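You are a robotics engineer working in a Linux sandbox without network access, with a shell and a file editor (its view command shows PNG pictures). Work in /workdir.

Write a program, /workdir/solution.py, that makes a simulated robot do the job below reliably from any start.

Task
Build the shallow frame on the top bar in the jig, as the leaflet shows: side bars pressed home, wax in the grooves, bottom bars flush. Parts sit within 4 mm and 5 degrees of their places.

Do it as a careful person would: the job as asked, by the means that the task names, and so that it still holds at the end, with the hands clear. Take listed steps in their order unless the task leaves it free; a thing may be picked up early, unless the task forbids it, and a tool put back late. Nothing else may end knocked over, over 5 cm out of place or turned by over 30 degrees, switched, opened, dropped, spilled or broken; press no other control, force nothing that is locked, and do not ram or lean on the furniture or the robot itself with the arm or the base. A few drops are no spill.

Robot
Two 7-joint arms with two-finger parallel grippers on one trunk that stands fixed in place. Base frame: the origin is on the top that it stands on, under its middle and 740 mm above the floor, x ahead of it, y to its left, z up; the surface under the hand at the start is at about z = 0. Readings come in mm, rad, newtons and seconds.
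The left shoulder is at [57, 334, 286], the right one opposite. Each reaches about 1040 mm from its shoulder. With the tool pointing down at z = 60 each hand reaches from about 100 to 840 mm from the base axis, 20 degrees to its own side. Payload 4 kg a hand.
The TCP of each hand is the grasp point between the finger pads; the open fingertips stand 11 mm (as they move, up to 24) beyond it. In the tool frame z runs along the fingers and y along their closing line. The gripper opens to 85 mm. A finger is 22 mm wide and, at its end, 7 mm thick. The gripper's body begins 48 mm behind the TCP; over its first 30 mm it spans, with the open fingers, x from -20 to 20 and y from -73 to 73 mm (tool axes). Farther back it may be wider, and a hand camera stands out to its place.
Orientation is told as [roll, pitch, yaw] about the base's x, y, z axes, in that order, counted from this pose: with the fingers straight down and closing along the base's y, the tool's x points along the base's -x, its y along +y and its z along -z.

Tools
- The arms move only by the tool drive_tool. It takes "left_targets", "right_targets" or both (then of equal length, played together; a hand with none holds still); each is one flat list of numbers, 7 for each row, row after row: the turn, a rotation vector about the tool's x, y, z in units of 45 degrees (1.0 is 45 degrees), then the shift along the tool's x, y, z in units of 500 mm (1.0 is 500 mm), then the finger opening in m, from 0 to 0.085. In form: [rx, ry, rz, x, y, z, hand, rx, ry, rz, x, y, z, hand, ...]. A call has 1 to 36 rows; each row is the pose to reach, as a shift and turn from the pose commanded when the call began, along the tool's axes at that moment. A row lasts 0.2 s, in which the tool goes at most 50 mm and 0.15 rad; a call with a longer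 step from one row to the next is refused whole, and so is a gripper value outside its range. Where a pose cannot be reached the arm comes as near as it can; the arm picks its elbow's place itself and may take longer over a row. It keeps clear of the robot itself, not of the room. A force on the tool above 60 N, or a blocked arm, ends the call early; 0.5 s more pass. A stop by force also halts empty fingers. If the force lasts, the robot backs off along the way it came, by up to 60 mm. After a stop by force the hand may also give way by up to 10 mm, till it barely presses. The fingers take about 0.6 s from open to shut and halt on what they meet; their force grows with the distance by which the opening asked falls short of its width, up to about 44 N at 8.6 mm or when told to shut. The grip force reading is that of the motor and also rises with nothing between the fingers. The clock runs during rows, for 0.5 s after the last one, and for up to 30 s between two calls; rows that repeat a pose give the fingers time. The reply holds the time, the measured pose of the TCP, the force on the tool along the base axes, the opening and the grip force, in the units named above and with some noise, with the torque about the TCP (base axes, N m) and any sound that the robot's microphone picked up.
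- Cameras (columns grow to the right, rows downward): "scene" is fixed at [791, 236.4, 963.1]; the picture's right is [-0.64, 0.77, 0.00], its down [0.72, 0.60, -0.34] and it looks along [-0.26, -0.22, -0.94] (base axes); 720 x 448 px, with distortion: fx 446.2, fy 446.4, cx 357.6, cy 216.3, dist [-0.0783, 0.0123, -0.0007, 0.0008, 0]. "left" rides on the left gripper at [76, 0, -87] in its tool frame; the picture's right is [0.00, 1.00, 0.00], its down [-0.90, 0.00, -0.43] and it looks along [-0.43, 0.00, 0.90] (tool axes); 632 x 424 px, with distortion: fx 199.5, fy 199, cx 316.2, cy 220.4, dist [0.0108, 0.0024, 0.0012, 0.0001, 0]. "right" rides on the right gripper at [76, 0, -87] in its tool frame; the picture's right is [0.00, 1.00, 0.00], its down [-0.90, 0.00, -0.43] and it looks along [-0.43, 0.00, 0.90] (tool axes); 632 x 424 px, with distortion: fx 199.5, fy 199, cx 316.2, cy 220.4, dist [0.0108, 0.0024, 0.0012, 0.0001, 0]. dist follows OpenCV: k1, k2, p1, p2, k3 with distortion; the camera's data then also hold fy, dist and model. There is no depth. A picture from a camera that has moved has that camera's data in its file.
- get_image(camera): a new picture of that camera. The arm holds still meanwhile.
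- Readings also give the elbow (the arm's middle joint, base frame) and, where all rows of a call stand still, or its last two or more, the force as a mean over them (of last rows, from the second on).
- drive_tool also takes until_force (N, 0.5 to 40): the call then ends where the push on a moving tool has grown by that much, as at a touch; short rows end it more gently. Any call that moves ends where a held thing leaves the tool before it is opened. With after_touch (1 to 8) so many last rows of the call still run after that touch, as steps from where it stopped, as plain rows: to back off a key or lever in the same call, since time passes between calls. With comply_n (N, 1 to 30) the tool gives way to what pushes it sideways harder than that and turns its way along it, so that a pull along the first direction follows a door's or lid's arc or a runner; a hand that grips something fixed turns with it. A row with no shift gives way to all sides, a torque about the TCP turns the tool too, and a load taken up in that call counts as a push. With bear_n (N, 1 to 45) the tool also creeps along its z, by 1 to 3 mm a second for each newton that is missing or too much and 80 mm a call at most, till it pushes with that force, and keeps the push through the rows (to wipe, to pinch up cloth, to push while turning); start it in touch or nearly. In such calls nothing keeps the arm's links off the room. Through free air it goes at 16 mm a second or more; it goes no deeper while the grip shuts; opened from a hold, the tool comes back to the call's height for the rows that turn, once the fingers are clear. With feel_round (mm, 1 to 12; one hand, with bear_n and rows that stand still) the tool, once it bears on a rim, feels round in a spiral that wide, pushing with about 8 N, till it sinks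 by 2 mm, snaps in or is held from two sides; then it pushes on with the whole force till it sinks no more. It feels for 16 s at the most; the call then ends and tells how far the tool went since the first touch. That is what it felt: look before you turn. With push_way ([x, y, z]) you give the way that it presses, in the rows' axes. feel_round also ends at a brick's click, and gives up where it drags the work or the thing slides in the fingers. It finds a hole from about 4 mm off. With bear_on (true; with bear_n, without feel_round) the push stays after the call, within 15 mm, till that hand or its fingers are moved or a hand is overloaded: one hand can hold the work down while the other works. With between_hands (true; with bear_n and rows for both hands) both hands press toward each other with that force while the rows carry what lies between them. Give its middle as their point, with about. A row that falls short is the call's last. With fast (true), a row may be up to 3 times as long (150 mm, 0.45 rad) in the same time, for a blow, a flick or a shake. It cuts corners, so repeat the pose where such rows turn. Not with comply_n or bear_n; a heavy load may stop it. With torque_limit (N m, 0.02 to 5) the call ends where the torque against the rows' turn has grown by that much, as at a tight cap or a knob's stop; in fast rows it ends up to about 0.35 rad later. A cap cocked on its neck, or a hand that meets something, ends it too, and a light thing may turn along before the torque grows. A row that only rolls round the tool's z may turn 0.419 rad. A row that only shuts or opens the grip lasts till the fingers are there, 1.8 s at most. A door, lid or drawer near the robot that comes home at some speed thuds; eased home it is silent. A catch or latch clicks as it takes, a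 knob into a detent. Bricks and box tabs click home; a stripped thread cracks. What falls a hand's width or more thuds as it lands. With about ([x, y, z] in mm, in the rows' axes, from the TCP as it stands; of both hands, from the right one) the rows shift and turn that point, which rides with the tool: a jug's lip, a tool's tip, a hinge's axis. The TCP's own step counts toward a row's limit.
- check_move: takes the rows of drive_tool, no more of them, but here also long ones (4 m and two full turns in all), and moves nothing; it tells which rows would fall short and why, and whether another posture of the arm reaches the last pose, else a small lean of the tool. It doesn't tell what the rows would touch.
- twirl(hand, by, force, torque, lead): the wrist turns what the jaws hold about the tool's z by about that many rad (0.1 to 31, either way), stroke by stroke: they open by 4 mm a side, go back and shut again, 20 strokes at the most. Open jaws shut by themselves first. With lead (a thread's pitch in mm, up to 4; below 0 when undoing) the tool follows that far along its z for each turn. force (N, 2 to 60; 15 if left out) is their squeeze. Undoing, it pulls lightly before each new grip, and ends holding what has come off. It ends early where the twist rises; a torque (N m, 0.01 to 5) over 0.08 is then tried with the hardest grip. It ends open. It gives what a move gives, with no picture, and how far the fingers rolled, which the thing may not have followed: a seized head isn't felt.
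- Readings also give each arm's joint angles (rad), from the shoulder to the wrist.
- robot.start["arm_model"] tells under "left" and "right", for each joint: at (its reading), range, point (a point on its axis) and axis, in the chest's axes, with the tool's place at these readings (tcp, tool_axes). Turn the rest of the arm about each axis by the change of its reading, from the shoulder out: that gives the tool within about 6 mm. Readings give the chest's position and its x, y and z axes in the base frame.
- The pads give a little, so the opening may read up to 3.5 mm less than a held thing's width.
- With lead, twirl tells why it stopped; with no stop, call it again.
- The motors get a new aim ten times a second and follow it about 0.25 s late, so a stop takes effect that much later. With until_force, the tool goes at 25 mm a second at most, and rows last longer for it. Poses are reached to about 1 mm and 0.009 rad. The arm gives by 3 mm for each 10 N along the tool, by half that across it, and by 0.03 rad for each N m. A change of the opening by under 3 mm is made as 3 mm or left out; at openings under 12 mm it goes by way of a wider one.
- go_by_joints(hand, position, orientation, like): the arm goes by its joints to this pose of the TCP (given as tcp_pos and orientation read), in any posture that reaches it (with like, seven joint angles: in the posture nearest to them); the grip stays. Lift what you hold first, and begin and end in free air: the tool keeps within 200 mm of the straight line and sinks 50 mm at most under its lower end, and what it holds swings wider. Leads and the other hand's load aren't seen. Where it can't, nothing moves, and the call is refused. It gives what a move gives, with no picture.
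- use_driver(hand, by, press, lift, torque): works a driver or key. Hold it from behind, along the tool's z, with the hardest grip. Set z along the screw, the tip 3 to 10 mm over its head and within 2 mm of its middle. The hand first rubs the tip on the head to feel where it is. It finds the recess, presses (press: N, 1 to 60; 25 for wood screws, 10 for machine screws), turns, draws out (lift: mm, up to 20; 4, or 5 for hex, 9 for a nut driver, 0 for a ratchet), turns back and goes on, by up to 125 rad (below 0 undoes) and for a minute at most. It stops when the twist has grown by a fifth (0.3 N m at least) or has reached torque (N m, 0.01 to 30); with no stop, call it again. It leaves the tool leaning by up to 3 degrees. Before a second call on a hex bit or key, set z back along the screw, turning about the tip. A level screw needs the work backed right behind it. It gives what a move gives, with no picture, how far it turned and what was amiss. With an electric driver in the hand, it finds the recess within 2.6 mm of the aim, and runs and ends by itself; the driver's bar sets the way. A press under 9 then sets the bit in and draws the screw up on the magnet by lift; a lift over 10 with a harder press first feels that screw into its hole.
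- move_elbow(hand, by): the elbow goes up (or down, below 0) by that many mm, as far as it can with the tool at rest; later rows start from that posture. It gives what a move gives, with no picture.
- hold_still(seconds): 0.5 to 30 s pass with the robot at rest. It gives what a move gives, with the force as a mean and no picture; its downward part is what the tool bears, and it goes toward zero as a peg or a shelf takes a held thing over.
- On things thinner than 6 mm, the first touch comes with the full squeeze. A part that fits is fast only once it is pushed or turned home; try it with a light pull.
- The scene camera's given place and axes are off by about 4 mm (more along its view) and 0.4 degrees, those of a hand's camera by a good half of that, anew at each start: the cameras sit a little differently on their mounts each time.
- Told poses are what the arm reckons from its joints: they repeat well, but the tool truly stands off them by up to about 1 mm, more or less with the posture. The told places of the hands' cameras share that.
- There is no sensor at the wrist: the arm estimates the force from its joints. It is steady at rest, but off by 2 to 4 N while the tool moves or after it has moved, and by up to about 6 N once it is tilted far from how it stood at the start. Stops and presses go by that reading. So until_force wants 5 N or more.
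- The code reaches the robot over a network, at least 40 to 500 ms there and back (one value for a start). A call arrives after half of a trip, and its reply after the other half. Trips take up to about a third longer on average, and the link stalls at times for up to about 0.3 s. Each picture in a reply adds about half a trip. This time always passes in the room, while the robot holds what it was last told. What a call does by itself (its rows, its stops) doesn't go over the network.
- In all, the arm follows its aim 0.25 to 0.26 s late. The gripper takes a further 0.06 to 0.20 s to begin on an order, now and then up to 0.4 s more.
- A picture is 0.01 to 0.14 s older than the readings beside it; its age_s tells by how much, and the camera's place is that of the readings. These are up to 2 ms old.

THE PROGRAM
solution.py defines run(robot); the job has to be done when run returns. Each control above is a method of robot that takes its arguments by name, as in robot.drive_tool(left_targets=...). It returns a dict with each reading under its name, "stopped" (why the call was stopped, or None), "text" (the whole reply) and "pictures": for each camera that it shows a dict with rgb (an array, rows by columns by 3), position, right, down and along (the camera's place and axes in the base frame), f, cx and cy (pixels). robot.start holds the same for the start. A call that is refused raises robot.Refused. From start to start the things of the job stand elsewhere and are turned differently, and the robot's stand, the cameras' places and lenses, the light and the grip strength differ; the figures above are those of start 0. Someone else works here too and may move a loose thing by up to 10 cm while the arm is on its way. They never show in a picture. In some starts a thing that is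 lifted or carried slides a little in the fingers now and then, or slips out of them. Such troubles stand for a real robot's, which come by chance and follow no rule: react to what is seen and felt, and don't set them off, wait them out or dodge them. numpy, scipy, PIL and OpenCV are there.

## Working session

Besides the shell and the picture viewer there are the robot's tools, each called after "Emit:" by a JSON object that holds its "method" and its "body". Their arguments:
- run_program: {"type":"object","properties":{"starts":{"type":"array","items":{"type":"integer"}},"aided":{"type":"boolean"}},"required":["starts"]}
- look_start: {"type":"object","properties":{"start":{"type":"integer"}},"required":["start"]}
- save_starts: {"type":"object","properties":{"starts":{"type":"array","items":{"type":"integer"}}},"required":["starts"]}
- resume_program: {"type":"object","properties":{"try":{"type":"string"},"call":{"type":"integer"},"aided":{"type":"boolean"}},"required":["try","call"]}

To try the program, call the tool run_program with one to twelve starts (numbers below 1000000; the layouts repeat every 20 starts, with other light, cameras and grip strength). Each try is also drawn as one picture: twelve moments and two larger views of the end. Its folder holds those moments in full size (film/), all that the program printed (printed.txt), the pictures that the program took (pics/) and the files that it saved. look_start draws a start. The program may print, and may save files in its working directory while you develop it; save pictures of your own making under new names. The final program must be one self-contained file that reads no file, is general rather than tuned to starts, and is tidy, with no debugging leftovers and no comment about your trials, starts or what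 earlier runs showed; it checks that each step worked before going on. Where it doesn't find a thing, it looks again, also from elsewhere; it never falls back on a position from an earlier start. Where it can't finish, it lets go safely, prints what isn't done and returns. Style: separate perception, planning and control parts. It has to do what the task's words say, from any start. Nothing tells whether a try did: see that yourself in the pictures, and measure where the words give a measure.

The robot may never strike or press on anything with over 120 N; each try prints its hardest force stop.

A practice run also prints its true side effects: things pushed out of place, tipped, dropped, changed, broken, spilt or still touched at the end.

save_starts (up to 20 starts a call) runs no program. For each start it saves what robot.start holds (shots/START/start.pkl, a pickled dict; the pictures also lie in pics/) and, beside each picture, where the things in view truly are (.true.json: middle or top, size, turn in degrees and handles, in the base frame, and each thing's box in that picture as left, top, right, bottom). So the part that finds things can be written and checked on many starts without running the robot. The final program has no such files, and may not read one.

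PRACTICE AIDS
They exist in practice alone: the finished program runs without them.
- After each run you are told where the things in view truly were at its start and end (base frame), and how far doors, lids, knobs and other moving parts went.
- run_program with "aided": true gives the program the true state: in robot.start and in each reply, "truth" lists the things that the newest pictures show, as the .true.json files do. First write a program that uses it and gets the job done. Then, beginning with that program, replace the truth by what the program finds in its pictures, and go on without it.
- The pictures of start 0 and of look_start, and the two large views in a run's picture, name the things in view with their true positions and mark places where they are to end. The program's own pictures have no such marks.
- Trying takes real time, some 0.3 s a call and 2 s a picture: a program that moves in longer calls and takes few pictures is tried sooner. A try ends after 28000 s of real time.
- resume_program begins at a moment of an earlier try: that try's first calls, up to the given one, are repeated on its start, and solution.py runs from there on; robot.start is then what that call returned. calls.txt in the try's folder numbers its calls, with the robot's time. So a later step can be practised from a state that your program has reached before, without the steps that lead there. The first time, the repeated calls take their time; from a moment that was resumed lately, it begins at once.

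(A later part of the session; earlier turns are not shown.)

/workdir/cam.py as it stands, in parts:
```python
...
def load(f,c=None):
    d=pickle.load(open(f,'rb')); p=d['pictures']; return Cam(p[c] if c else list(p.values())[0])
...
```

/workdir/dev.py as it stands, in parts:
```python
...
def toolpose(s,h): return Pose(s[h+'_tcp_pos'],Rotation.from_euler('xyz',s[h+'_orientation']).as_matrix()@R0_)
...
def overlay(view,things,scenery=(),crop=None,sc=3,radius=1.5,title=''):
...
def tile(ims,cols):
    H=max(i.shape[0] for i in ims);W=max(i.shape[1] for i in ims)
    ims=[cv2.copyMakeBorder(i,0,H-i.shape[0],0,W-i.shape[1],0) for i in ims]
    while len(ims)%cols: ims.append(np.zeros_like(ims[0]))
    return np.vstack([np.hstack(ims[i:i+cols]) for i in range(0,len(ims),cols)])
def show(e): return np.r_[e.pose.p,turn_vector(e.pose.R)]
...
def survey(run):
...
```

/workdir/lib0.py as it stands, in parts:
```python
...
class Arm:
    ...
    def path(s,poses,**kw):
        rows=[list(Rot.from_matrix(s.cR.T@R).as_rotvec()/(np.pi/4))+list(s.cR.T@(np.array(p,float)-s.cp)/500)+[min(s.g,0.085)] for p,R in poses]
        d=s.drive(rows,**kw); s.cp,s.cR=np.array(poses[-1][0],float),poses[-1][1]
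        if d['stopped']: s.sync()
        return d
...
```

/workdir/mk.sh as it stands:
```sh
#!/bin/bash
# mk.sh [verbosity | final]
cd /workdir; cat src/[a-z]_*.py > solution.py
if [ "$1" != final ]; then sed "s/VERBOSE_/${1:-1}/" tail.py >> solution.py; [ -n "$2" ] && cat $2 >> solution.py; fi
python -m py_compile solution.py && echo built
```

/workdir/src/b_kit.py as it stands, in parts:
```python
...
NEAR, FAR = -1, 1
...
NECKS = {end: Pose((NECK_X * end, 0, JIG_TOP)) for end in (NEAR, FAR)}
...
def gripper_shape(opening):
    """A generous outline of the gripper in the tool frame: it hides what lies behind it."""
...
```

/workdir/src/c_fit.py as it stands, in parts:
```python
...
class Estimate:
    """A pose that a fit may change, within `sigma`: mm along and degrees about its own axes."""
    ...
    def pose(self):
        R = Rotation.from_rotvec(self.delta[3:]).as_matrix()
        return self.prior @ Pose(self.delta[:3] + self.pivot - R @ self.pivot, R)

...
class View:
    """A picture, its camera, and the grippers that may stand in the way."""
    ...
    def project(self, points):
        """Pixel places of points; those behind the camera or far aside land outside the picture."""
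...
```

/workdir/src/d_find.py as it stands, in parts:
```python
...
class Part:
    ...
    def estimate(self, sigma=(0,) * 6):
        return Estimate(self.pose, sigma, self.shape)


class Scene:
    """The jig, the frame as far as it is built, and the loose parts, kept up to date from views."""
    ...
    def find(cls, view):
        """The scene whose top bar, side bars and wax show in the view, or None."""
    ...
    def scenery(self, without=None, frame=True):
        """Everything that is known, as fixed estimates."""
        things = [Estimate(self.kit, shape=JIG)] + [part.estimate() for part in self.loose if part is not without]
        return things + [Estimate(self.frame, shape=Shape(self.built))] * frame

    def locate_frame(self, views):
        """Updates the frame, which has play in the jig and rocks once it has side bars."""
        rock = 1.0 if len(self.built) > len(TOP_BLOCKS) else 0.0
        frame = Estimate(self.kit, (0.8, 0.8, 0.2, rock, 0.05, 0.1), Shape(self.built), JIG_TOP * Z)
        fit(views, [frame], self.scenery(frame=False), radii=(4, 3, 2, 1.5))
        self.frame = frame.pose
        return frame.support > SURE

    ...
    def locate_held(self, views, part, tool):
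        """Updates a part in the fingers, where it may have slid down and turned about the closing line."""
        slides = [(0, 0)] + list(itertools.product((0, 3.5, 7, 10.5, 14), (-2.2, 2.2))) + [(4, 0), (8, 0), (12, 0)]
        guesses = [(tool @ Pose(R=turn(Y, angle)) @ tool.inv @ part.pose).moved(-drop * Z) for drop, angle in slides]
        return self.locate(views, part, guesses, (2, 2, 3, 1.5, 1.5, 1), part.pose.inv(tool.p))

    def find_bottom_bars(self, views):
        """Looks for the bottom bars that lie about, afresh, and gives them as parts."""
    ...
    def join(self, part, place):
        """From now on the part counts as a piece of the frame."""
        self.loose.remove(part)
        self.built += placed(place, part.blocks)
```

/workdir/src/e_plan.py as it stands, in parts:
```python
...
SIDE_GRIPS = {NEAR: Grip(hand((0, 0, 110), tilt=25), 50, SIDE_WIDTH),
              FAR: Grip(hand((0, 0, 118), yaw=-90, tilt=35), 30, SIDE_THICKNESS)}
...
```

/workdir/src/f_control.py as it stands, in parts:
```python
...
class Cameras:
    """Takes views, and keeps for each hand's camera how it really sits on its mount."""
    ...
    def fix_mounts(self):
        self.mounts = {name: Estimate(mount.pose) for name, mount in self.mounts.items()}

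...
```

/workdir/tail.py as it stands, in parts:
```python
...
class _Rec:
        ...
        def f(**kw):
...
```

Emit:
{"method": "run_program", "body": {"starts": [5], "aided": true}}

```text
start 5: the program ran to its end; ended at 200 s after 142 calls; force stops 0; side effects: none; picture: runs/023_start5/film.png
truly, at the start (base frame, mm): wax foundation sheet middle [580.0, -37.0, 70.0], turned 180.0 degrees; frame bottom bar middle [563.0, 165.0, 4.0], turned 177.0 degrees; frame bottom bar middle [580.0, 77.0, 18.0], turned 180.0 degrees; frame side bar middle [815.0, -35.0, 78.0], turned -90.0 degrees; frame side bar middle [345.0, -35.0, 78.0], turned -90.0 degrees; leaflet middle [458.0, -255.0, 133.0], turned -179.0 degrees; frame top bar middle [580.0, 32.0, 23.0], turned 180.0 degrees
truly, at the end (base frame, mm): wax foundation sheet middle [581.0, 31.0, 88.0], turned -180.0 degrees; frame bottom bar middle [580.0, 26.0, 150.0], turned -180.0 degrees; frame bottom bar middle [581.0, 38.0, 150.0], turned -180.0 degrees; frame side bar middle [407.0, 32.0, 84.0], turned 180.0 degrees; frame side bar middle [754.0, 32.0, 84.0], turned 0.0 degrees; leaflet middle [458.0, -255.0, 133.0], turned -179.0 degrees; frame top bar middle [580.0, 32.0, 23.0], turned -180.0 degrees
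e -> True [ 0.5  0.1 -0.2] [-0.19, 0.04, -0.04]
80#51 locate_held -> True side bar sup 0.78 centre [407.2  53.8 118.4] rel [-174.    21.4   48.6] [-0.16, 0.26, 0.35] | [407.0, 54.0, 119.0] y-180.0 t0 z[49.0, 188.0]
87#55 enter_neck -> True (-1, (0, 0))
89#57 >> heard: snap
90#58 press -> True 
92#62 side_bar_seated -> True side bar sup 0.70 centre [407.6  32.2  84.4] rel [-173.3    0.2   14.5] [0.1, -0.08, -0.96] | [407.0, 32.0, 84.0] y180.0 t0 z[15.0, 154.0]
103#69 take -> True wax sheet w 2.1
108#74 locate_frame -> True [ 0.4 -0.2 -0.1] [-0.32, 0.07, -0.09]
108#74 locate_held -> True wax sheet sup 0.98 centre [560.5  54.4 232.9] rel [-20.6  21.9 171.1] [0.24, -0.08, 0.2] | [560.0, 54.0, 233.0] y-180.0 t0 z[171.0, 295.0]
114#80 locate_held -> True wax sheet sup 0.90 centre [581.3  33.3 203.1] rel [  0.3   0.5 141.2] [-0.23, -0.03, 0.2] | [581.0, 33.0, 203.0] y-180.0 t0 z[141.0, 265.0]
114#80 enter_grooves -> True ((0, 0),)
123#84 lower_wax ->  26.9
127#89 locate_frame -> True [ 0.3 -0.8 -0.1] [-0.39, 0.03, 0.03]
127#89 wax_home -> True wax sheet sup 0.64 centre [580.6  31.2  88.3] rel [ 0.1  0.4 26.5] [0.55, -0.27, -0.08] | [581.0, 31.0, 88.0] y-180.0 t0 z[26.0, 150.0]
131#93 find_bottom_bars ->  ['[-0.1 44.9 17.7] [0.0, -0.01, 0.03]', '[-17.3 132.6   4. ] [0.0, 0.01, -2.8]']
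140#98 take -> True bottom bar w 8.0
145#103 locate_frame -> True [ 0.4 -0.5 -0.1] [-0.17, 0.05, 0.02]
145#103 locate_held -> True bottom bar sup 0.99 centre [561.5  92.2 180.8] rel [-19.4  60.6 181. ] [1.35, 0.04, 0.05] | [561.0, 92.0, 181.0] y-180.0 t0 z[177.0, 185.0]
153#110 locate_frame -> True [ 0.4 -0.7 -0.1] [-0.29, 0.03, 0.01]
153#110 settle_bottom_bar -> True bottom bar sup 0.99 centre [580.3  25.5 150.1] rel [ -0.6  -6.2 150.2] [0.99, 0.09, 0.07] | [580.0, 25.0, 150.0] y-180.0 t0 z[146.0, 154.0]
158#114 find_bottom_bars ->  ['[ 0.1 45.1 17.8] [-0.0, 0.02, 0.01]']
172#120 rake_out ->  
176#124 find_bottom_bars ->  ['[-1.3 76.7 17.9] [0.0, -0.02, 7.65]']
185#129 take -> True bottom bar w 8.0
190#134 locate_frame -> True [ 0.4 -0.6 -0.1] [-0.22, 0.02, 0.01]
190#134 locate_held -> True bottom bar sup 0.99 centre [560.8  92.2 177.7] rel [-20.   60.5 178. ] [1.54, 0.16, 0.0] | [560.0, 92.0, 178.0] y180.0 t0 z[174.0, 183.0]
198#141 locate_frame -> True [ 0.3 -0.8 -0.1] [-0.3, 0.03, 0.01]
198#141 settle_bottom_bar -> True bottom bar sup 0.97 centre [580.9  38.4 149.6] rel [  0.1   6.7 149.8] [0.84, -0.04, -0.06] | [581.0, 38.0, 150.0] y-180.0 t0 z[146.0, 154.0]
The frame is built.
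```

View /workdir/runs/023_start5/film.png

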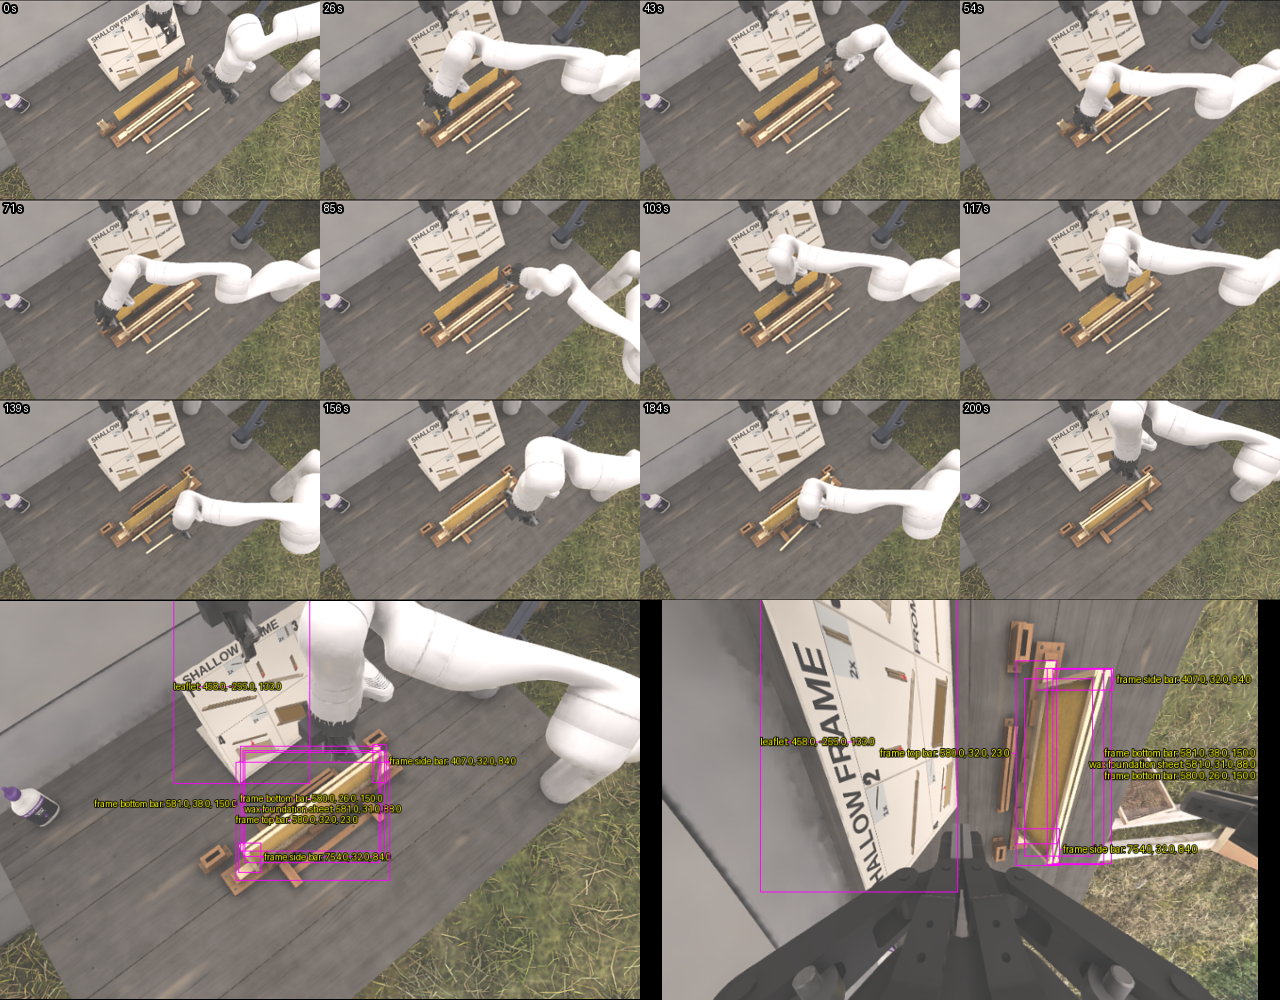

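```bash
cd /workdir && grep -v '     ' runs/023_start5/log.txt | head -30 | cut -c1-200; sed -n '/#30 /,/#34 /p' runs/023_start5/log.txt | cut -c1-200
```

```text
1#1 >> right hand out of reach, approached as far as the arm can: row 1
32#14 survey -> True [580.4  31.6   0. ] [0.0, 0.0, 0.02] [0.88, 0.97, 0.72, 0.81]
32#14 locate -> True bottom bar sup 0.97 centre [578.1  76.9  20.2] rel [-2.2 45.2 20.2] [0.0, 0.32, 0.02] | [580.0, 77.0, 18.0] y180.0 t0 z[14.0, 22.0]
32#14 locate -> True bottom bar sup 0.97 centre [578.9  76.8  18. ] rel [-1.5 45.1 18. ] [-0.0, 0.0, 0.03] | [580.0, 77.0, 18.0] y180.0 t0 z[14.0, 22.0]
32#14 locate -> True bottom bar sup 1.00 centre [563.1 164.1   5.1] rel [-17.3 132.5   5.1] [-0.01, -0.2, -2.81] | [563.0, 165.0, 4.0] y177.0 t0 z[0.0, 8.0]
32#14 locate -> True bottom bar sup 1.00 centre [563.2 164.3   4. ] rel [-17.1 132.7   4. ] [-0.0, -0.0, -2.77] | [563.0, 165.0, 4.0] y177.0 t0 z[0.0, 8.0]
32#14 locate -> False bottom bar sup 0.45 centre [552.  10.   0.] rel [-28.4 -21.6   0. ] [0.0, 0.0, -0.02] | [580.0, 77.0, 18.0] y180.0 t0 z[14.0, 22.0]
32#14 find_bottom_bars ->  ['[-1.5 45.1 18. ] [-0.0, 0.0, 0.03]', '[-17.1 132.7   4. ] [-0.0, -0.0, -2.77]']
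32#14 prepare ->  
36#17 locate -> True side bar sup 0.66 centre [346.2 -36.2  77.8] rel [-234.4  -69.4    7.8] [-1.11, -0.89, -90.05] | [345.0, -35.0, 78.0] y-90.0 t0 z[8.0, 148.0]
42#20 take -> True side bar w 27.9
42#20 take_standing ->  
48#25 locate_frame -> True [ 0.2 -0.  -0.1] [0.0, 0.05, 0.08]
48#25 locate -> True side bar sup 0.78 centre [753.1  55.  118.5] rel [174.1  22.7  48.8] [-0.3, -1.4, -0.25] | [753.0, 54.0, 118.0] y0.0 t0 z[48.0, 188.0]
48#25 locate_held -> True side bar sup 0.78 centre [753.1  55.  118.5] rel [174.1  22.7  48.8] [-0.3, -1.4, -0.25] | [753.0, 54.0, 118.0] y0.0 t0 z[48.0, 188.0]
48#25 measure_held ->  
54#29 enter_neck -> True (1, (0, 0))
60#34 >> heard: snap
61#35 press -> True 
63#39 locate -> True side bar sup 0.85 centre [754.2  31.8  84.3] rel [173.8  -0.4  14.6] [-0.24, -0.3, 0.55] | [754.0, 32.0, 84.0] y0.0 t0 z[15.0, 154.0]
63#39 side_bar_seated -> True side bar sup 0.85 centre [754.2  31.8  84.3] rel [173.8  -0.4  14.6] [-0.24, -0.3, 0.55] | [754.0, 32.0, 84.0] y0.0 t0 z[15.0, 154.0]
67#43 locate -> True side bar sup 0.82 centre [815.8 -34.8  77.8] rel [236.1 -67.1   8.2] [-0.96, -0.56, 90.33] | [815.0, -35.0, 78.0] y-90.0 t0 z[8.0, 148.0]
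72#46 take -> True side bar w 8.8
72#46 take_standing ->  
80#51 locate_frame -> True [ 0.5  0.1 -0.2] [-0.19, 0.04, -0.04]
80#51 locate -> True side bar sup 0.78 centre [407.2  53.8 118.4] rel [-174.    21.4   48.6] [-0.16, 0.26, 0.35] | [407.0, 54.0, 119.0] y-180.0 t0 z[49.0, 188.0]
80#51 locate_held -> True side bar sup 0.78 centre [407.2  53.8 118.4] rel [-174.    21.4   48.6] [-0.16, 0.26, 0.35] | [407.0, 54.0, 119.0] y-180.0 t0 z[49.0, 188.0]
80#51 measure_held ->  
87#55 enter_neck -> True (-1, (0, 0))
89#57 >> heard: snap
56#30     drive_tool [756.3, 30.9, 124.9] [  0.3 -24.   -0.1] f [-0.3, -0.8, 8.8] m [0.49, 0.37, 0.34] w 27.9  [755.0, 31.0, 85.0] y0.0 t1 z[16.0, 155.0]
56#31     drive_tool [755.8, 31.1, 124.8] [  0.2 -24.3  -0.1] f [1.3, -1.0, 12.3] m [0.5, 0.46, 0.27] w 27.9  [755.0, 31.0, 85.0] y0.0 t1 z[15.0, 155.0]
58#32     drive_tool [756.2, 31.0, 124.7] [  0.2 -24.5   0. ] f [1.1, -0.3, 14.7] m [0.44, 0.47, 0.24] w 27.9  [755.0, 31.0, 85.0] y0.0 t2 z[15.0, 155.0]
59#33     drive_tool [756.3, 30.8, 124.6] [  0.3 -24.5   0.1] f [2.3, 0.1, 17.6] m [0.44, 0.35, 0.24] w 27.9  [755.0, 31.0, 85.0] y0.0 t2 z[15.0, 155.0]
60#34 >> heard: snap
```

```bash
cd /workdir && cat > res.py <<'E'
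import sys,glob,re,pickle,numpy as np
for d in sorted(glob.glob('runs/%s_*'%sys.argv[1]),key=lambda s:int(s.split('start')[1])):
    L=open(d+'/log.txt').read().split('\n')
    print('==',d,L[-2].split()[0])
    for l in L:
        if re.search(sys.argv[2],l): print('  ',l[:int(sys.argv[3]) if len(sys.argv)>3 else 190])
E
./mk.sh 0
```

```text
built
```

Emit:
{"method": "run_program", "body": {"starts": [0,1,2,3,4,6,7,8,9,10,11,12], "aided": true}}

```text
start 0: the program ran to its end; ended at 192 s after 147 calls; force stops 0; side effects: none; picture: runs/024_start0/film.png
truly, at the start (base frame, mm): wax foundation sheet middle [580.0, -37.0, 70.0], turned 180.0 degrees; frame bottom bar middle [623.0, 159.0, 4.0], turned 170.0 degrees; frame bottom bar middle [579.0, 78.0, 18.0], turned -177.0 degrees; frame side bar middle [815.0, -35.0, 78.0], turned -90.0 degrees; frame side bar middle [345.0, -35.0, 78.0], turned -90.0 degrees; leaflet middle [491.0, -237.0, 133.0], turned 177.0 degrees; frame top bar middle [580.0, 32.0, 23.0], turned 180.0 degrees
truly, at the end (base frame, mm): wax foundation sheet middle [581.0, 31.0, 88.0], turned 180.0 degrees; frame bottom bar middle [580.0, 25.0, 150.0], turned -180.0 degrees; frame bottom bar middle [580.0, 38.0, 150.0], turned -180.0 degrees; frame side bar middle [407.0, 32.0, 84.0], turned -180.0 degrees; frame side bar middle [754.0, 32.0, 84.0], turned 0.0 degrees; leaflet middle [491.0, -237.0, 133.0], turned 177.0 degrees; frame top bar middle [581.0, 32.0, 23.0], turned -180.0 degrees
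2#1 >> right hand out of reach, approached as far as the arm can: row 1
The frame is built.

start 1: the program ran to its end; ended at 218 s after 140 calls; force stops 0; side effects: none; picture: runs/024_start1/film.png
truly, at the start (base frame, mm): wax foundation sheet middle [580.0, -37.0, 70.0], turned 180.0 degrees; frame bottom bar middle [667.0, 128.0, 16.0], turned 176.0 degrees; frame bottom bar middle [580.0, 77.0, 18.0], turned 180.0 degrees; frame side bar middle [815.0, -35.0, 78.0], turned -90.0 degrees; frame side bar middle [345.0, -35.0, 78.0], turned -90.0 degrees; leaflet middle [521.0, -251.0, 133.0], turned -163.0 degrees; frame top bar middle [580.0, 32.0, 23.0], turned 180.0 degrees
truly, at the end (base frame, mm): wax foundation sheet middle [580.0, 32.0, 88.0], turned 180.0 degrees; frame bottom bar middle [580.0, 26.0, 150.0], turned 180.0 degrees; frame bottom bar middle [581.0, 111.0, 18.0], turned 176.0 degrees; frame side bar middle [407.0, 32.0, 84.0], turned 180.0 degrees; frame side bar middle [754.0, 32.0, 84.0], turned 0.0 degrees; frame top bar middle [580.0, 32.0, 23.0], turned 180.0 degrees; leaflet middle [521.0, -251.0, 133.0], turned -163.0 degrees
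2#1 >> right hand out of reach, approached as far as the arm can: row 1
207#133 >> stopped in row 4 (left hand): the held thing left the tool; the commanded pose is now the measured one
216#139 >> left hand out of reach, approached as far as the arm can: row 4 (row 4: joint 4 at its end (1 is at the shoulder); short by 16.0 mm and 0.0 rad)
Not done: the second bottom bar (the left arm cannot reach [725.  37. 194.]).
217#140 >> left hand out of reach, approached as far as the arm can: row 1 (row 1: joint 4 at its end (1 is at the shoulder); short by 24.0 mm and 0.0 rad)
The hand could not withdraw: the left arm cannot reach [725.  37. 330.]

start 2: the program ran to its end; ended at 4 s after 4 calls; force stops 0; side effects: none; picture: runs/024_start2/film.png
truly, at the start (base frame, mm): wax foundation sheet middle [580.0, -37.0, 70.0], turned 180.0 degrees; frame bottom bar middle [534.0, 153.0, 14.0], turned -164.0 degrees; frame bottom bar middle [582.0, 68.0, 18.0], turned 179.0 degrees; frame side bar middle [815.0, -35.0, 78.0], turned -90.0 degrees; frame side bar middle [345.0, -35.0, 78.0], turned -90.0 degrees; frame top bar middle [580.0, 32.0, 23.0], turned 180.0 degrees; leaflet middle [704.0, -274.0, 133.0], turned -160.0 degrees
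truly, at the end (base frame, mm): wax foundation sheet middle [580.0, -37.0, 70.0], turned 180.0 degrees; frame bottom bar middle [534.0, 153.0, 14.0], turned -164.0 degrees; frame bottom bar middle [582.0, 68.0, 18.0], turned 179.0 degrees; frame side bar middle [815.0, -35.0, 78.0], turned -90.0 degrees; frame side bar middle [345.0, -35.0, 78.0], turned -90.0 degrees; frame top bar middle [580.0, 32.0, 23.0], turned 180.0 degrees; leaflet middle [704.0, -274.0, 133.0], turned -160.0 degrees
1#1 >> right hand out of reach, approached as far as the arm can: row 1
Not done: finding the parts, the far side bar, the near side bar, the wax, the first bottom bar, the second bottom bar (it found no way there; nothing moved).

start 3: the program ran to its end; ended at 93 s after 63 calls; force stops 0; side effects: none; picture: runs/024_start3/film.png
truly, at the start (base frame, mm): wax foundation sheet middle [580.0, -37.0, 70.0], turned 180.0 degrees; frame bottom bar middle [556.0, 165.0, 12.0], turned 165.0 degrees; frame bottom bar middle [580.0, 77.0, 18.0], turned 180.0 degrees; frame side bar middle [815.0, -35.0, 78.0], turned -90.0 degrees; frame side bar middle [345.0, -35.0, 78.0], turned -90.0 degrees; leaflet middle [611.0, -259.0, 133.0], turned -172.0 degrees; frame top bar middle [580.0, 32.0, 23.0], turned 180.0 degrees
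truly, at the end (base frame, mm): wax foundation sheet middle [580.0, -38.0, 70.0], turned -180.0 degrees; frame bottom bar middle [556.0, 165.0, 12.0], turned 165.0 degrees; frame bottom bar middle [580.0, 77.0, 18.0], turned 180.0 degrees; frame side bar middle [405.0, -5.0, 85.0], turned -176.0 degrees; frame side bar middle [754.0, 32.0, 84.0], turned 0.0 degrees; leaflet middle [611.0, -259.0, 133.0], turned -172.0 degrees; frame top bar middle [580.0, 32.0, 23.0], turned 180.0 degrees; glue bottle middle [1080.0, -380.0, 88.0], turned -165.0 degrees
1#1 >> right hand out of reach, approached as far as the arm can: row 1
83#57 enter_neck -> False (-1, (0, 0))
88#62 >> stopped in row 5 (left hand): the held thing left the tool; the commanded pose is now the measured one
Not done: the near side bar, the wax, the first bottom bar, the second bottom bar ().
The hand could not withdraw:

start 4: the program ran to its end; ended at 190 s after 158 calls; force stops 0; side effects: none; picture: runs/024_start4/film.png
truly, at the start (base frame, mm): wax foundation sheet middle [580.0, -37.0, 70.0], turned 180.0 degrees; frame bottom bar middle [533.0, 152.0, 4.0], turned -173.0 degrees; frame bottom bar middle [580.0, 77.0, 18.0], turned 180.0 degrees; frame side bar middle [815.0, -35.0, 78.0], turned -90.0 degrees; frame side bar middle [345.0, -35.0, 78.0], turned -90.0 degrees; leaflet middle [471.0, -268.0, 133.0], turned -169.0 degrees; frame top bar middle [580.0, 32.0, 23.0], turned 180.0 degrees
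truly, at the end (base frame, mm): wax foundation sheet middle [581.0, 32.0, 88.0], turned -180.0 degrees; frame bottom bar middle [580.0, 26.0, 150.0], turned -180.0 degrees; frame bottom bar middle [581.0, 38.0, 150.0], turned -180.0 degrees; frame side bar middle [407.0, 32.0, 84.0], turned -180.0 degrees; frame side bar middle [754.0, 32.0, 84.0], turned 1.0 degrees; leaflet middle [471.0, -268.0, 133.0], turned -169.0 degrees; frame top bar middle [580.0, 32.0, 23.0], turned -180.0 degrees
1#1 >> right hand out of reach, approached as far as the arm can: row 1
141#114 centre_end ->  (-1, 0)
150#122 centre_end ->  (-1, 0)
The frame is built.

start 6: the program ran to its end; ended at 215 s after 148 calls; force stops 0; side effects: none; picture: runs/024_start6/film.png
truly, at the start (base frame, mm): wax foundation sheet middle [580.0, -37.0, 70.0], turned 180.0 degrees; frame bottom bar middle [656.0, 146.0, 4.0], turned 173.0 degrees; frame bottom bar middle [580.0, 77.0, 18.0], turned 180.0 degrees; frame side bar middle [815.0, -35.0, 78.0], turned -90.0 degrees; frame side bar middle [345.0, -35.0, 78.0], turned -90.0 degrees; leaflet middle [637.0, -254.0, 133.0], turned -166.0 degrees; frame top bar middle [580.0, 32.0, 23.0], turned 180.0 degrees
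truly, at the end (base frame, mm): wax foundation sheet middle [579.0, 31.0, 88.0], turned 180.0 degrees; frame bottom bar middle [578.0, 26.0, 150.0], turned 180.0 degrees; frame bottom bar middle [579.0, 38.0, 150.0], turned 180.0 degrees; frame side bar middle [406.0, 32.0, 84.0], turned 180.0 degrees; frame side bar middle [753.0, 31.0, 84.0], turned 0.0 degrees; leaflet middle [637.0, -254.0, 133.0], turned -166.0 degrees; frame top bar middle [580.0, 32.0, 23.0], turned 180.0 degrees
2#1 >> right hand out of reach, approached as far as the arm can: row 1
The frame is built.

start 7: the program ran to its end; ended at 220 s after 157 calls; force stops 0; side effects: none; picture: runs/024_start7/film.png
truly, at the start (base frame, mm): wax foundation sheet middle [580.0, -37.0, 70.0], turned 180.0 degrees; frame bottom bar middle [611.0, 141.0, 4.0], turned 177.0 degrees; frame bottom bar middle [576.0, 84.0, 18.0], turned -179.0 degrees; frame side bar middle [815.0, -35.0, 78.0], turned -90.0 degrees; frame side bar middle [345.0, -35.0, 78.0], turned -90.0 degrees; frame top bar middle [580.0, 32.0, 23.0], turned 180.0 degrees; leaflet middle [682.0, -262.0, 133.0], turned 178.0 degrees
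truly, at the end (base frame, mm): wax foundation sheet middle [579.0, 33.0, 88.0], turned 180.0 degrees; frame bottom bar middle [579.0, 26.0, 150.0], turned -180.0 degrees; frame bottom bar middle [579.0, 38.0, 150.0], turned -180.0 degrees; frame side bar middle [406.0, 32.0, 84.0], turned 180.0 degrees; frame side bar middle [753.0, 32.0, 84.0], turned 1.0 degrees; leaflet middle [682.0, -262.0, 133.0], turned 178.0 degrees; frame top bar middle [580.0, 32.0, 23.0], turned 180.0 degrees
1#1 >> right hand out of reach, approached as far as the arm can: row 1
49#25 locate_held -> False side bar sup 0.41 centre [754.   53.7 123.4] rel [174.9  22.2  53.4] [-0.21, -0.32, -0.14] | [753.0, 54.0, 94.0] y0.0 t0 z[24.0, 164.0]
52#28 locate_held -> False side bar sup 0.41 centre [752.5  65.5 124.2] rel [173.2  33.8  54.3] [0.0, -0.02, -0.16] | [752.0, 65.0, 94.0] y0.0 t1 z[24.0, 164.0]
59#34 enter_neck -> False (1, (0, 0))
66#40 enter_neck -> False (1, (0, 0))
The frame is built.

start 8: the program ran to its end; ended at 202 s after 166 calls; force stops 0; side effects: none; picture: runs/024_start8/film.png
truly, at the start (base frame, mm): wax foundation sheet middle [580.0, -37.0, 70.0], turned 180.0 degrees; frame bottom bar middle [582.0, 150.0, 4.0], turned -177.0 degrees; frame bottom bar middle [580.0, 77.0, 18.0], turned 180.0 degrees; frame side bar middle [815.0, -35.0, 78.0], turned -90.0 degrees; frame side bar middle [345.0, -35.0, 78.0], turned -90.0 degrees; leaflet middle [499.0, -282.0, 133.0], turned -175.0 degrees; frame top bar middle [580.0, 32.0, 23.0], turned 180.0 degrees
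truly, at the end (base frame, mm): wax foundation sheet middle [579.0, 32.0, 88.0], turned -180.0 degrees; frame bottom bar middle [580.0, 26.0, 150.0], turned -180.0 degrees; frame bottom bar middle [579.0, 38.0, 150.0], turned -180.0 degrees; frame side bar middle [406.0, 32.0, 84.0], turned -180.0 degrees; frame side bar middle [753.0, 32.0, 84.0], turned 1.0 degrees; leaflet middle [499.0, -282.0, 133.0], turned -175.0 degrees; frame top bar middle [580.0, 32.0, 23.0], turned -180.0 degrees
2#1 >> right hand out of reach, approached as far as the arm can: row 1
100#80 enter_grooves -> False ((0, 0),)
172#138 >> stopped in row 3 (left hand): the held thing left the tool; the commanded pose is now the measured one
176#143 settle_bottom_bar -> False bottom bar sup 0.36 centre [581.6 110.5  17.9] rel [ 2.  78.4 18. ] [0.03, -0.06, -7.61] | [581.0, 110.0, 18.0] y173.0 t0 z[14.0, 22.0]
The frame is built.

start 9: the program ran to its end; ended at 137 s after 109 calls; force stops 0; side effects: none; picture: runs/024_start9/film.png
truly, at the start (base frame, mm): wax foundation sheet middle [580.0, -37.0, 70.0], turned 180.0 degrees; frame bottom bar middle [606.0, 155.0, 12.0], turned -168.0 degrees; frame bottom bar middle [580.0, 77.0, 18.0], turned 180.0 degrees; frame side bar middle [815.0, -35.0, 78.0], turned -90.0 degrees; frame side bar middle [345.0, -35.0, 78.0], turned -90.0 degrees; leaflet middle [524.0, -262.0, 133.0], turned -172.0 degrees; frame top bar middle [580.0, 32.0, 23.0], turned 180.0 degrees
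truly, at the end (base frame, mm): wax foundation sheet middle [581.0, 32.0, 134.0], turned 180.0 degrees; frame bottom bar middle [606.0, 155.0, 12.0], turned -168.0 degrees; frame bottom bar middle [580.0, 77.0, 18.0], turned 180.0 degrees; frame side bar middle [407.0, 32.0, 84.0], turned -180.0 degrees; frame side bar middle [754.0, 32.0, 84.0], turned 0.0 degrees; leaflet middle [524.0, -262.0, 133.0], turned -172.0 degrees; frame top bar middle [580.0, 32.0, 23.0], turned 180.0 degrees
2#1 >> right hand out of reach, approached as far as the arm can: row 1
114#87 wax_home -> False wax sheet sup 0.79 centre [579.5  31.7 134.1] rel [-0.7  0.  72.2] [0.12, 1.52, 0.06] | [580.0, 32.0, 133.0] y180.0 t2 z[67.0, 200.0]
125#98 locate_frame -> False [-1.1  2.7 -0. ] [0.61, 0.01, -0.04]
127#101 locate_frame -> False [-1.1  0.3  0.3] [-2.22, 0.03, 0.05]
128#104 locate_frame -> False [-0.2  3.1  0.1] [2.74, 0.01, -0.04]
Not done: the wax, the first bottom bar, the second bottom bar (the wax sheet was not seen in the fingers).

start 10: the program ran to its end; ended at 147 s after 109 calls; force stops 0; side effects: sf top was pushed out of place; picture: runs/024_start10/film.png
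truly, at the start (base frame, mm): wax foundation sheet middle [580.0, -37.0, 70.0], turned 180.0 degrees; frame bottom bar middle [580.0, 127.0, 13.0], turned -175.0 degrees; frame bottom bar middle [579.0, 71.0, 18.0], turned 178.0 degrees; frame side bar middle [815.0, -35.0, 78.0], turned -90.0 degrees; frame side bar middle [345.0, -35.0, 78.0], turned -90.0 degrees; leaflet middle [583.0, -265.0, 133.0], turned 165.0 degrees; frame top bar middle [580.0, 32.0, 23.0], turned 180.0 degrees
truly, at the end (base frame, mm): wax foundation sheet middle [580.0, -49.0, 31.0], turned 180.0 degrees; frame bottom bar middle [580.0, 127.0, 13.0], turned -175.0 degrees; frame bottom bar middle [579.0, 71.0, 18.0], turned 178.0 degrees; frame side bar middle [406.0, -45.0, 31.0], turned 180.0 degrees; frame side bar middle [753.0, -45.0, 31.0], turned 0.0 degrees; leaflet middle [583.0, -265.0, 133.0], turned 165.0 degrees; frame top bar middle [580.0, 16.0, 33.0], turned 180.0 degrees
1#1 >> right hand out of reach, approached as far as the arm can: row 1
124#87 wax_home -> False wax sheet sup 0.78 centre [580.2  34.6  84.4] rel [ 0.1  1.1 22.5] [-1.42, -0.13, -0.03] | [580.0, 32.0, 88.0] y180.0 t0 z[26.0, 150.0]
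135#98 locate_frame -> False [-0.6  3.2 -0. ] [1.74, -0.0, -0.08]
136#101 locate_frame -> False [-1.2  1.6 -0. ] [0.12, -0.01, -0.02]
138#104 locate_frame -> False [-1.2  2.4  0.2] [1.75, 0.02, -0.02]
Not done: the wax, the first bottom bar, the second bottom bar (the wax sheet was not seen in the fingers).

start 11: the program ran to its end; ended at 194 s after 150 calls; force stops 0; side effects: none; picture: runs/024_start11/film.png
truly, at the start (base frame, mm): wax foundation sheet middle [580.0, -37.0, 70.0], turned 180.0 degrees; frame bottom bar middle [601.0, 165.0, 4.0], turned 171.0 degrees; frame bottom bar middle [580.0, 77.0, 18.0], turned 180.0 degrees; frame side bar middle [815.0, -35.0, 78.0], turned -90.0 degrees; frame side bar middle [345.0, -35.0, 78.0], turned -90.0 degrees; leaflet middle [570.0, -294.0, 133.0], turned -174.0 degrees; frame top bar middle [580.0, 32.0, 23.0], turned 180.0 degrees
truly, at the end (base frame, mm): wax foundation sheet middle [581.0, 31.0, 88.0], turned 180.0 degrees; frame bottom bar middle [580.0, 26.0, 150.0], turned 180.0 degrees; frame bottom bar middle [581.0, 38.0, 150.0], turned 180.0 degrees; frame side bar middle [407.0, 32.0, 84.0], turned 180.0 degrees; frame side bar middle [754.0, 31.0, 84.0], turned 1.0 degrees; leaflet middle [570.0, -294.0, 133.0], turned -174.0 degrees; frame top bar middle [580.0, 32.0, 23.0], turned 180.0 degrees
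1#1 >> right hand out of reach, approached as far as the arm can: row 1
83#56 enter_neck -> False (-1, (0, 0))
The frame is built.

start 12: the program ran to its end; ended at 188 s after 143 calls; force stops 0; side effects: none; picture: runs/024_start12/film.png
truly, at the start (base frame, mm): wax foundation sheet middle [480.0, -37.0, 70.0], turned 180.0 degrees; frame bottom bar middle [452.0, 164.0, 4.0], turned 171.0 degrees; frame bottom bar middle [480.0, 77.0, 18.0], turned 180.0 degrees; frame side bar middle [715.0, -35.0, 78.0], turned -90.0 degrees; frame side bar middle [245.0, -35.0, 78.0], turned -90.0 degrees; leaflet middle [418.0, -263.0, 133.0], turned 159.0 degrees; frame top bar middle [480.0, 32.0, 23.0], turned 180.0 degrees
truly, at the end (base frame, mm): wax foundation sheet middle [480.0, 32.0, 88.0], turned 180.0 degrees; frame bottom bar middle [480.0, 26.0, 150.0], turned 180.0 degrees; frame bottom bar middle [480.0, 38.0, 150.0], turned -180.0 degrees; frame side bar middle [306.0, 32.0, 84.0], turned 180.0 degrees; frame side bar middle [654.0, 32.0, 84.0], turned 0.0 degrees; leaflet middle [418.0, -263.0, 133.0], turned 159.0 degrees; frame top bar middle [480.0, 32.0, 23.0], turned 180.0 degrees
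1#1 >> right hand out of reach, approached as far as the arm can: row 1
The frame is built.
```

```bash
cd /workdir; s(){ awk -F'[# ]' -v a=$2 -v b=$3 '$2>=a && $2<=b' runs/$1/log.txt | sed 's/drive_tool //; s/   */ /g; s/, / /g' | cut -c1-170; }; echo 3; s 024_start3 46 63; echo 7; s 024_start7 20 25; echo 9; s 024_start9 74 97 | grep -v 'locate ->'
```

```text
3
67#46 [813.9 -35.2 125.3] [ -0.2 -35. 0. ] f [-3.2 0.3 -0.4] m [-0.13 -0.59 -0.02] w 30.1 
68#47 [814.0 -35.2 125.9] [ -0.2 -35. 0. ] f [-3.2 0.6 0.0] m [-0.15 -0.62 -0.02] w 8.8 
68#47 take -> True side bar w 8.8
68#47 take_standing -> 
70#48 [813.5 -35.8 160.3] [ -0.2 -35. -0.1] f [-1.8 2.2 -3.1] m [-0.21 -0.53 -0.2] w 8.8 [815.0 -36.0 112.0] y-90.0 t0 z[42.0 182.0]
75#49 [404.7 54.3 206.1] [ 0.1 -34.9 -90. ] f [-1.7 2.5 -0.6] m [-0.2 -0.25 0.12] w 8.8 [405.0 54.0 156.0] y-180.0 t1 z[86.0 226.0]
76#50 [404.7 53.8 165.8] [ 0.1 -35. -90.1] f [-2.3 4.6 -2.2] m [-0.53 -0.37 0.24] w 8.8 [405.0 53.0 116.0] y-180.0 t1 z[46.0 186.0]
76#52 locate_frame -> True [-1.1 0.2 0. ] [0.02 -0.03 0.0]
76#52 locate -> True side bar sup 0.73 centre [403. 54.2 118.1] rel [-175. 23.6 48.2] [1.36 0.17 -1.01] | [405.0 53.0 116.0] y-180.0 t1 z[46.0 186.0]
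76#52 locate_held -> True side bar sup 0.73 centre [403. 54.2 118.1] rel [-175. 23.6 48.2] [1.36 0.17 -1.01] | [405.0 53.0 116.0] y-180.0 t1 z[46.0 186.0]
76#52 measure_held -> 
78#53 [403.9 32.7 163.8] [ 0.3 -36.3 -89.2] f [0.0 4.7 -2.0] m [-0.71 -0.06 -0.03] w 8.8 [404.0 30.0 114.0] y-179.0 t2 z[44.0 184.0]
80#54 [404.2 32.4 145.4] [ 0.4 -36.5 -89.3] f [-1.7 2.3 -2.2] m [-0.4 -0.37 0.17] w 8.8 [405.0 30.0 95.0] y-179.0 t2 z[25.0 166.0]
81#55 [406.2 33.4 145.6] [ 0.3 -36.5 -89.2] f [-1.3 1.7 -2.3] m [-0.44 -0.35 0.07] w 8.8 [407.0 31.0 96.0] y-179.0 t2 z[25.0 166.0]
82#56 [406.4 33.2 143.9] [ 0.4 -36.5 -89.3] f [-1.3 1.0 -3.6] m [-0.52 -0.3 0.05] w 8.8 TOUCH [407.0 31.0 94.0] y-179.0 t2 z[24.0 164.0]
83#57 [405.7 33.8 168.5] [ 0.4 -36.5 -89.3] f [-0.3 2.3 0.5] m [-0.31 -0.03 -0.01] w 8.8 [406.0 32.0 119.0] y-179.0 t2 z[48.0 189.0]
83#57 enter_neck -> False (-1 (0 0))
84#58 [406.7 54.7 165.9] [ 0.4 -36.5 -89.3] f [-0.6 2.5 0.3] m [-0.17 -0.07 0.2] w 8.8 [407.0 53.0 116.0] y-179.0 t2 z[46.0 186.0]
84#60 locate_frame -> True [-0.2 0.2 -0.1] [-0.09 -0.02 -0.03]
84#60 locate -> True side bar sup 0.61 centre [405.4 54.3 117.1] rel [-173.2 22. 47.2] [0.25 -0.17 0.54] | [407.0 53.0 116.0] y-179.0 t2 z[46.0 186.0]
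84#60 locate_held -> True side bar sup 0.61 centre [405.4 54.3 117.1] rel [-173.2 22. 47.2] [0.25 -0.17 0.54] | [407.0 53.0 116.0] y-179.0 t2 z[46.0 186.0]
84#60 measure_held -> 
86#61 [404.9 33.5 164.8] [ 0.3 -36.6 -89.7] f [0.4 3.2 0.1] m [-0.47 -0.08 -0.14] w 8.8 [405.0 31.0 115.0] y-179.0 t2 z[45.0 185.0]
88#62 >> stopped in row 5 (left hand): the held thing left the tool; the commanded pose is now the measured one
88#62 [404.6 33.1 146.0] [ 0.3 -36.6 -89.7] f [-0.1 -0.5 0.3] m [0.22 -0.19 -0.01] w 0.0 TOUCH [405.0 -5.0 85.0] y-176.0 t22 z[14.0 156.0]
88#62 enter_neck raised Slipped()
93#63 [812.7 -34.1 171.0] [ 0. -36.5 0.4] f [-0.3 1.8 -1.5] m [-0.15 -0.28 -0.1] w 0.0 [754.0 32.0 84.0] y0.0 t0 z[15.0 154.0]
7
43#20 [344.1 -34.4 117.3] [ 0. -25. -90.1] f [1.2 -1.0 -0.1] m [0.03 0.1 -0.23] w 28.0 
43#20 take -> True side bar w 28.0
43#20 take_standing -> 
44#21 [343.8 -34.3 153.0] [ 0.1 -25. -90.1] f [2.9 0.3 -0.1] m [-0.09 0.6 -0.23] w 28.0 [344.0 -34.0 84.0] y-90.0 t1 z[15.0 154.0]
48#22 [753.8 53.3 180.3] [ 0.1 -24.8 -0.2] f [1.4 0.4 -1.7] m [0.0 0.12 0.09] w 28.0 [754.0 54.0 109.0] y0.0 t1 z[40.0 179.0]
49#23 [753.8 53.8 163.4] [ -0.2 -25.3 -0.2] f [2.7 0.4 7.6] m [-0.19 0.24 -0.03] w 28.0 [753.0 54.0 94.0] y0.0 t0 z[24.0 164.0]
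49#25 locate_frame -> True [-0.1 0. -0. ] [0.0 -0.01 -0.04]
49#25 locate -> False side bar sup 0.41 centre [754. 53.7 123.4] rel [174.9 22.2 53.4] [-0.21 -0.32 -0.14] | [753.0 54.0 94.0] y0.0 t0 z[24.0 164.0]
49#25 locate_held -> False side bar sup 0.41 centre [754. 53.7 123.4] rel [174.9 22.2 53.4] [-0.21 -0.32 -0.14] | [753.0 54.0 94.0] y0.0 t0 z[24.0 164.0]
9
99#74 locate_frame -> True [ 0.8 0. -0. ] [-0.02 0.07 0.0]
99#74 locate_held -> True wax sheet sup 0.89 centre [559.1 54.5 237.6] rel [-20.5 22.2 175.6] [-0.05 -0.28 -0.04] | [560.0 54.0 237.0] y180.0 t0 z[175.0 300.0]
99#74 measure_held -> 
101#75 [580.7 30.2 270.6] [0. 0. 0.] f [-0.2 -0.3 -0.8] m [0.21 -0.08 -0.06] w 2.0 [581.0 31.0 231.0] y180.0 t0 z[168.0 293.0]
104#76 [579.7 31.7 242.5] [-0.1 -0.1 0. ] f [0.3 -0.6 -0.7] m [0.05 0.02 0.1] w 2.0 [580.0 32.0 203.0] y180.0 t0 z[140.0 265.0]
104#78 locate_held -> True wax sheet sup 0.91 centre [579.9 32. 203. ] rel [ 0.4 -0.1 141. ] [0.05 -0.28 -0.02] | [580.0 32.0 203.0] y180.0 t0 z[140.0 266.0]
104#78 enter_grooves -> True ((0 0),)
107#79 [579.2 31.6 211.2] [-0.1 0. 0. ] f [-0.4 -0.8 -1.3] m [0.01 -0.18 0.11] w 2.0 [580.0 32.0 171.0] y180.0 t0 z[109.0 234.0]
109#80 [579.3 31.8 181.4] [-0.3 0.3 0. ] f [-0.5 -0.2 0.0] m [0.08 -0.32 -0.01] w 2.0 [580.0 32.0 141.0] y180.0 t0 z[79.0 204.0]
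110#81 [580.6 32.4 173.2] [-0.5 0.5 0.1] f [2.3 -0.4 -0.1] m [0.13 -0.25 0.01] w 2.0 TOUCH [580.0 32.0 133.0] y-180.0 t2 z[67.0 200.0]
111#82 [579.9 31.3 175.6] [-0.2 0.2 0. ] f [0.1 -0.7 -1.8] m [0.07 -0.06 0.01] w 2.0 [580.0 32.0 136.0] y180.0 t1 z[70.0 202.0]
111#82 lower_wax -> 74.1
112#83 [580.1 31.4 177.0] [-0.3 0.3 0. ] f [-0.6 -0.2 -0.3] m [0.08 -0.2 0.09] w 11.9 
114#84 [579.5 31.7 247.0] [-0.4 0.3 0. ] f [0.3 -0.5 -0.5] m [-0.1 -0.1 -0.1] w 11.9 
114#85 [538.4 31.9 310.3] [ 0.1 -0.1 0. ] f [0.2 0.4 -0.3] m [-0.06 0.03 0.05] w 11.9 
114#87 locate_frame -> True [-0.2 -0.3 -0. ] [-0.04 0.05 -0.13]
114#87 wax_home -> False wax sheet sup 0.79 centre [579.5 31.7 134.1] rel [-0.7 0. 72.2] [0.12 1.52 0.06] | [580.0 32.0 133.0] y180.0 t2 z[67.0 200.0]
117#88 [577.8 31.3 244.5] [0.1 0.1 0. ] f [-0.9 0.5 0.2] m [-0.06 -0.11 -0.11] w 20.1 
118#91 [580.1 31.8 212.5] [0.1 0. 0. ] f [-0.1 0.3 0.2] m [-0.15 -0.22 -0.03] w 20.1 
120#92 [580.6 32.3 173.8] [0.1 0.1 0. ] f [-0.3 0.6 -0.5] m [0.12 -0.22 -0.01] w 20.1 
122#93 [580.4 31.1 173.8] [0.1 0.1 0.1] f [0.4 0.0 -0.3] m [-0.01 -0.23 0.08] w 2.0 
122#93 take -> True wax sheet w 2.0
122#93 take_standing -> 
123#94 [580.5 31.6 209.1] [0.1 0.1 0. ] f [-0.2 -0.6 -1.6] m [0.17 -0.03 -0.01] w 2.0 [580.0 32.0 169.0] y180.0 t1 z[103.0 236.0]
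124#95 [580.4 31.8 278.5] [0.1 0.2 0. ] f [-0.3 0.1 -2.1] m [-0.05 -0.1 -0.01] w 2.0 [580.0 32.0 238.0] y-180.0 t2 z[172.0 305.0]
125#96 [558.8 54.2 278.4] [0.1 0.2 0. ] f [0.1 -1.0 -2.0] m [0.08 -0.09 0.13] w 2.0 [558.0 54.0 238.0] y-180.0 t2 z[172.0 305.0]
```

```bash
cd /workdir && cat >> dev.py <<'E'
class Replay:
    """rebuilds scene + mounts of a logged run"""
    def __init__(s,run):
        s.run=run; s.f=sorted(glob.glob('/workdir/runs/%s/[0-9]*.pkl'%run)); s.cam=Cameras(None,())
        vs=[s.view(i) for i in range(5)]; s.scene=Scene.find(vs[0]); s.scene.survey(vs); s.cam.fix_mounts(); s.scene.find_bottom_bars(vs[:1]); s.sv=vs
    def view(s,i):
        d=pickle.load(open(s.f[i],'rb')); n=list(d['pictures'])[0]; st=d['state']
        v=View(d['pictures'][n],s.cam.mounts[n],[Estimate(toolpose(st,h),shape=gripper_shape(st[h+'_grip_width'])) for h in ('left','right')],Cameras.SLACK[n])
        v.state=st; v.truth=d['truth']; v.tool=toolpose(st,'left'); v.tag=d['tag']; return v
    def idx(s,tag): return [i for i,f in enumerate(s.f) if tag in f and 'left' in f]
def around(view,pts,m=25):
    px=view.project(np.array(pts,float)); lo=np.maximum(px.min(0)-m,0).astype(int); hi=np.minimum(px.max(0)+m,view.size).astype(int); return (*lo,*hi)
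E
cat > t6.py <<'E'
from dev import *
R=Replay('024_start3'); s=R.scene; print([os.path.basename(f)[:-4] for f in R.f])
s.join(s.side_bars[NEAR],NECKS[FAR]); i=R.idx('measure_held')[1]; vs=[R.view(i),R.view(i+1)]
p=s.side_bars[FAR]; p.pose=vs[0].tool@SIDE_GRIPS[FAR].pose.inv; print(p.pose.p); s.locate_frame(vs); s.locate_held(vs,p,vs[0].tool); print(show(p.estimate()))
th=[p.estimate(),s.scenery()[-1]]; sc=s.scenery(without=p,frame=False)
P=p.pose([[0,0,-30],[0,0,140]])
cv2.imwrite('v/a.png',tile([overlay(vs[0],th,sc,around(vs[0],P,40),3),overlay(vs[1],th,sc,around(vs[1],P,40),6)],2))
R=Replay('024_start9'); i=R.idx('measure_held')[3]; print([(t['name'],t['centre'],t['tilt']) for t in R.view(i).truth]); cv2.imwrite('v/b.png',np.hstack([R.view(i).rgb,R.view(i+1).rgb])[:,:,::-1])
E
rm v/a.png v/b.png; python t6.py
```

```text
['001_prepare_left', '002_prepare_right', '003_prepare_left', '004_prepare_left', '005_prepare_left', '006_take_standing_left', '007_take_standing_right', '008_measure_held_left', '009_measure_held_right', '010_side_bar_seated_left', '011_side_bar_seated_right', '012_take_standing_left', '013_take_standing_right', '014_measure_held_left', '015_measure_held_right', '016_measure_held_left', '017_measure_held_right']
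[404.89  53.78  47.8 ]
[402.85  55.94  48.1    1.39   0.14  -1.1 ]
[('wax foundation sheet', [557.0, 54.0, 238.0], 1), ('frame bottom bar', [606.0, 155.0, 12.0], 3), ('frame bottom bar', [580.0, 77.0, 18.0], 0), ('frame side bar', [383.0, 55.0, 188.0], 0), ('frame side bar', [730.0, 55.0, 189.0], 0), ('frame top bar', [557.0, 55.0, 127.0], 0), ('leaflet', [524.0, -262.0, 133.0], 0)]
```

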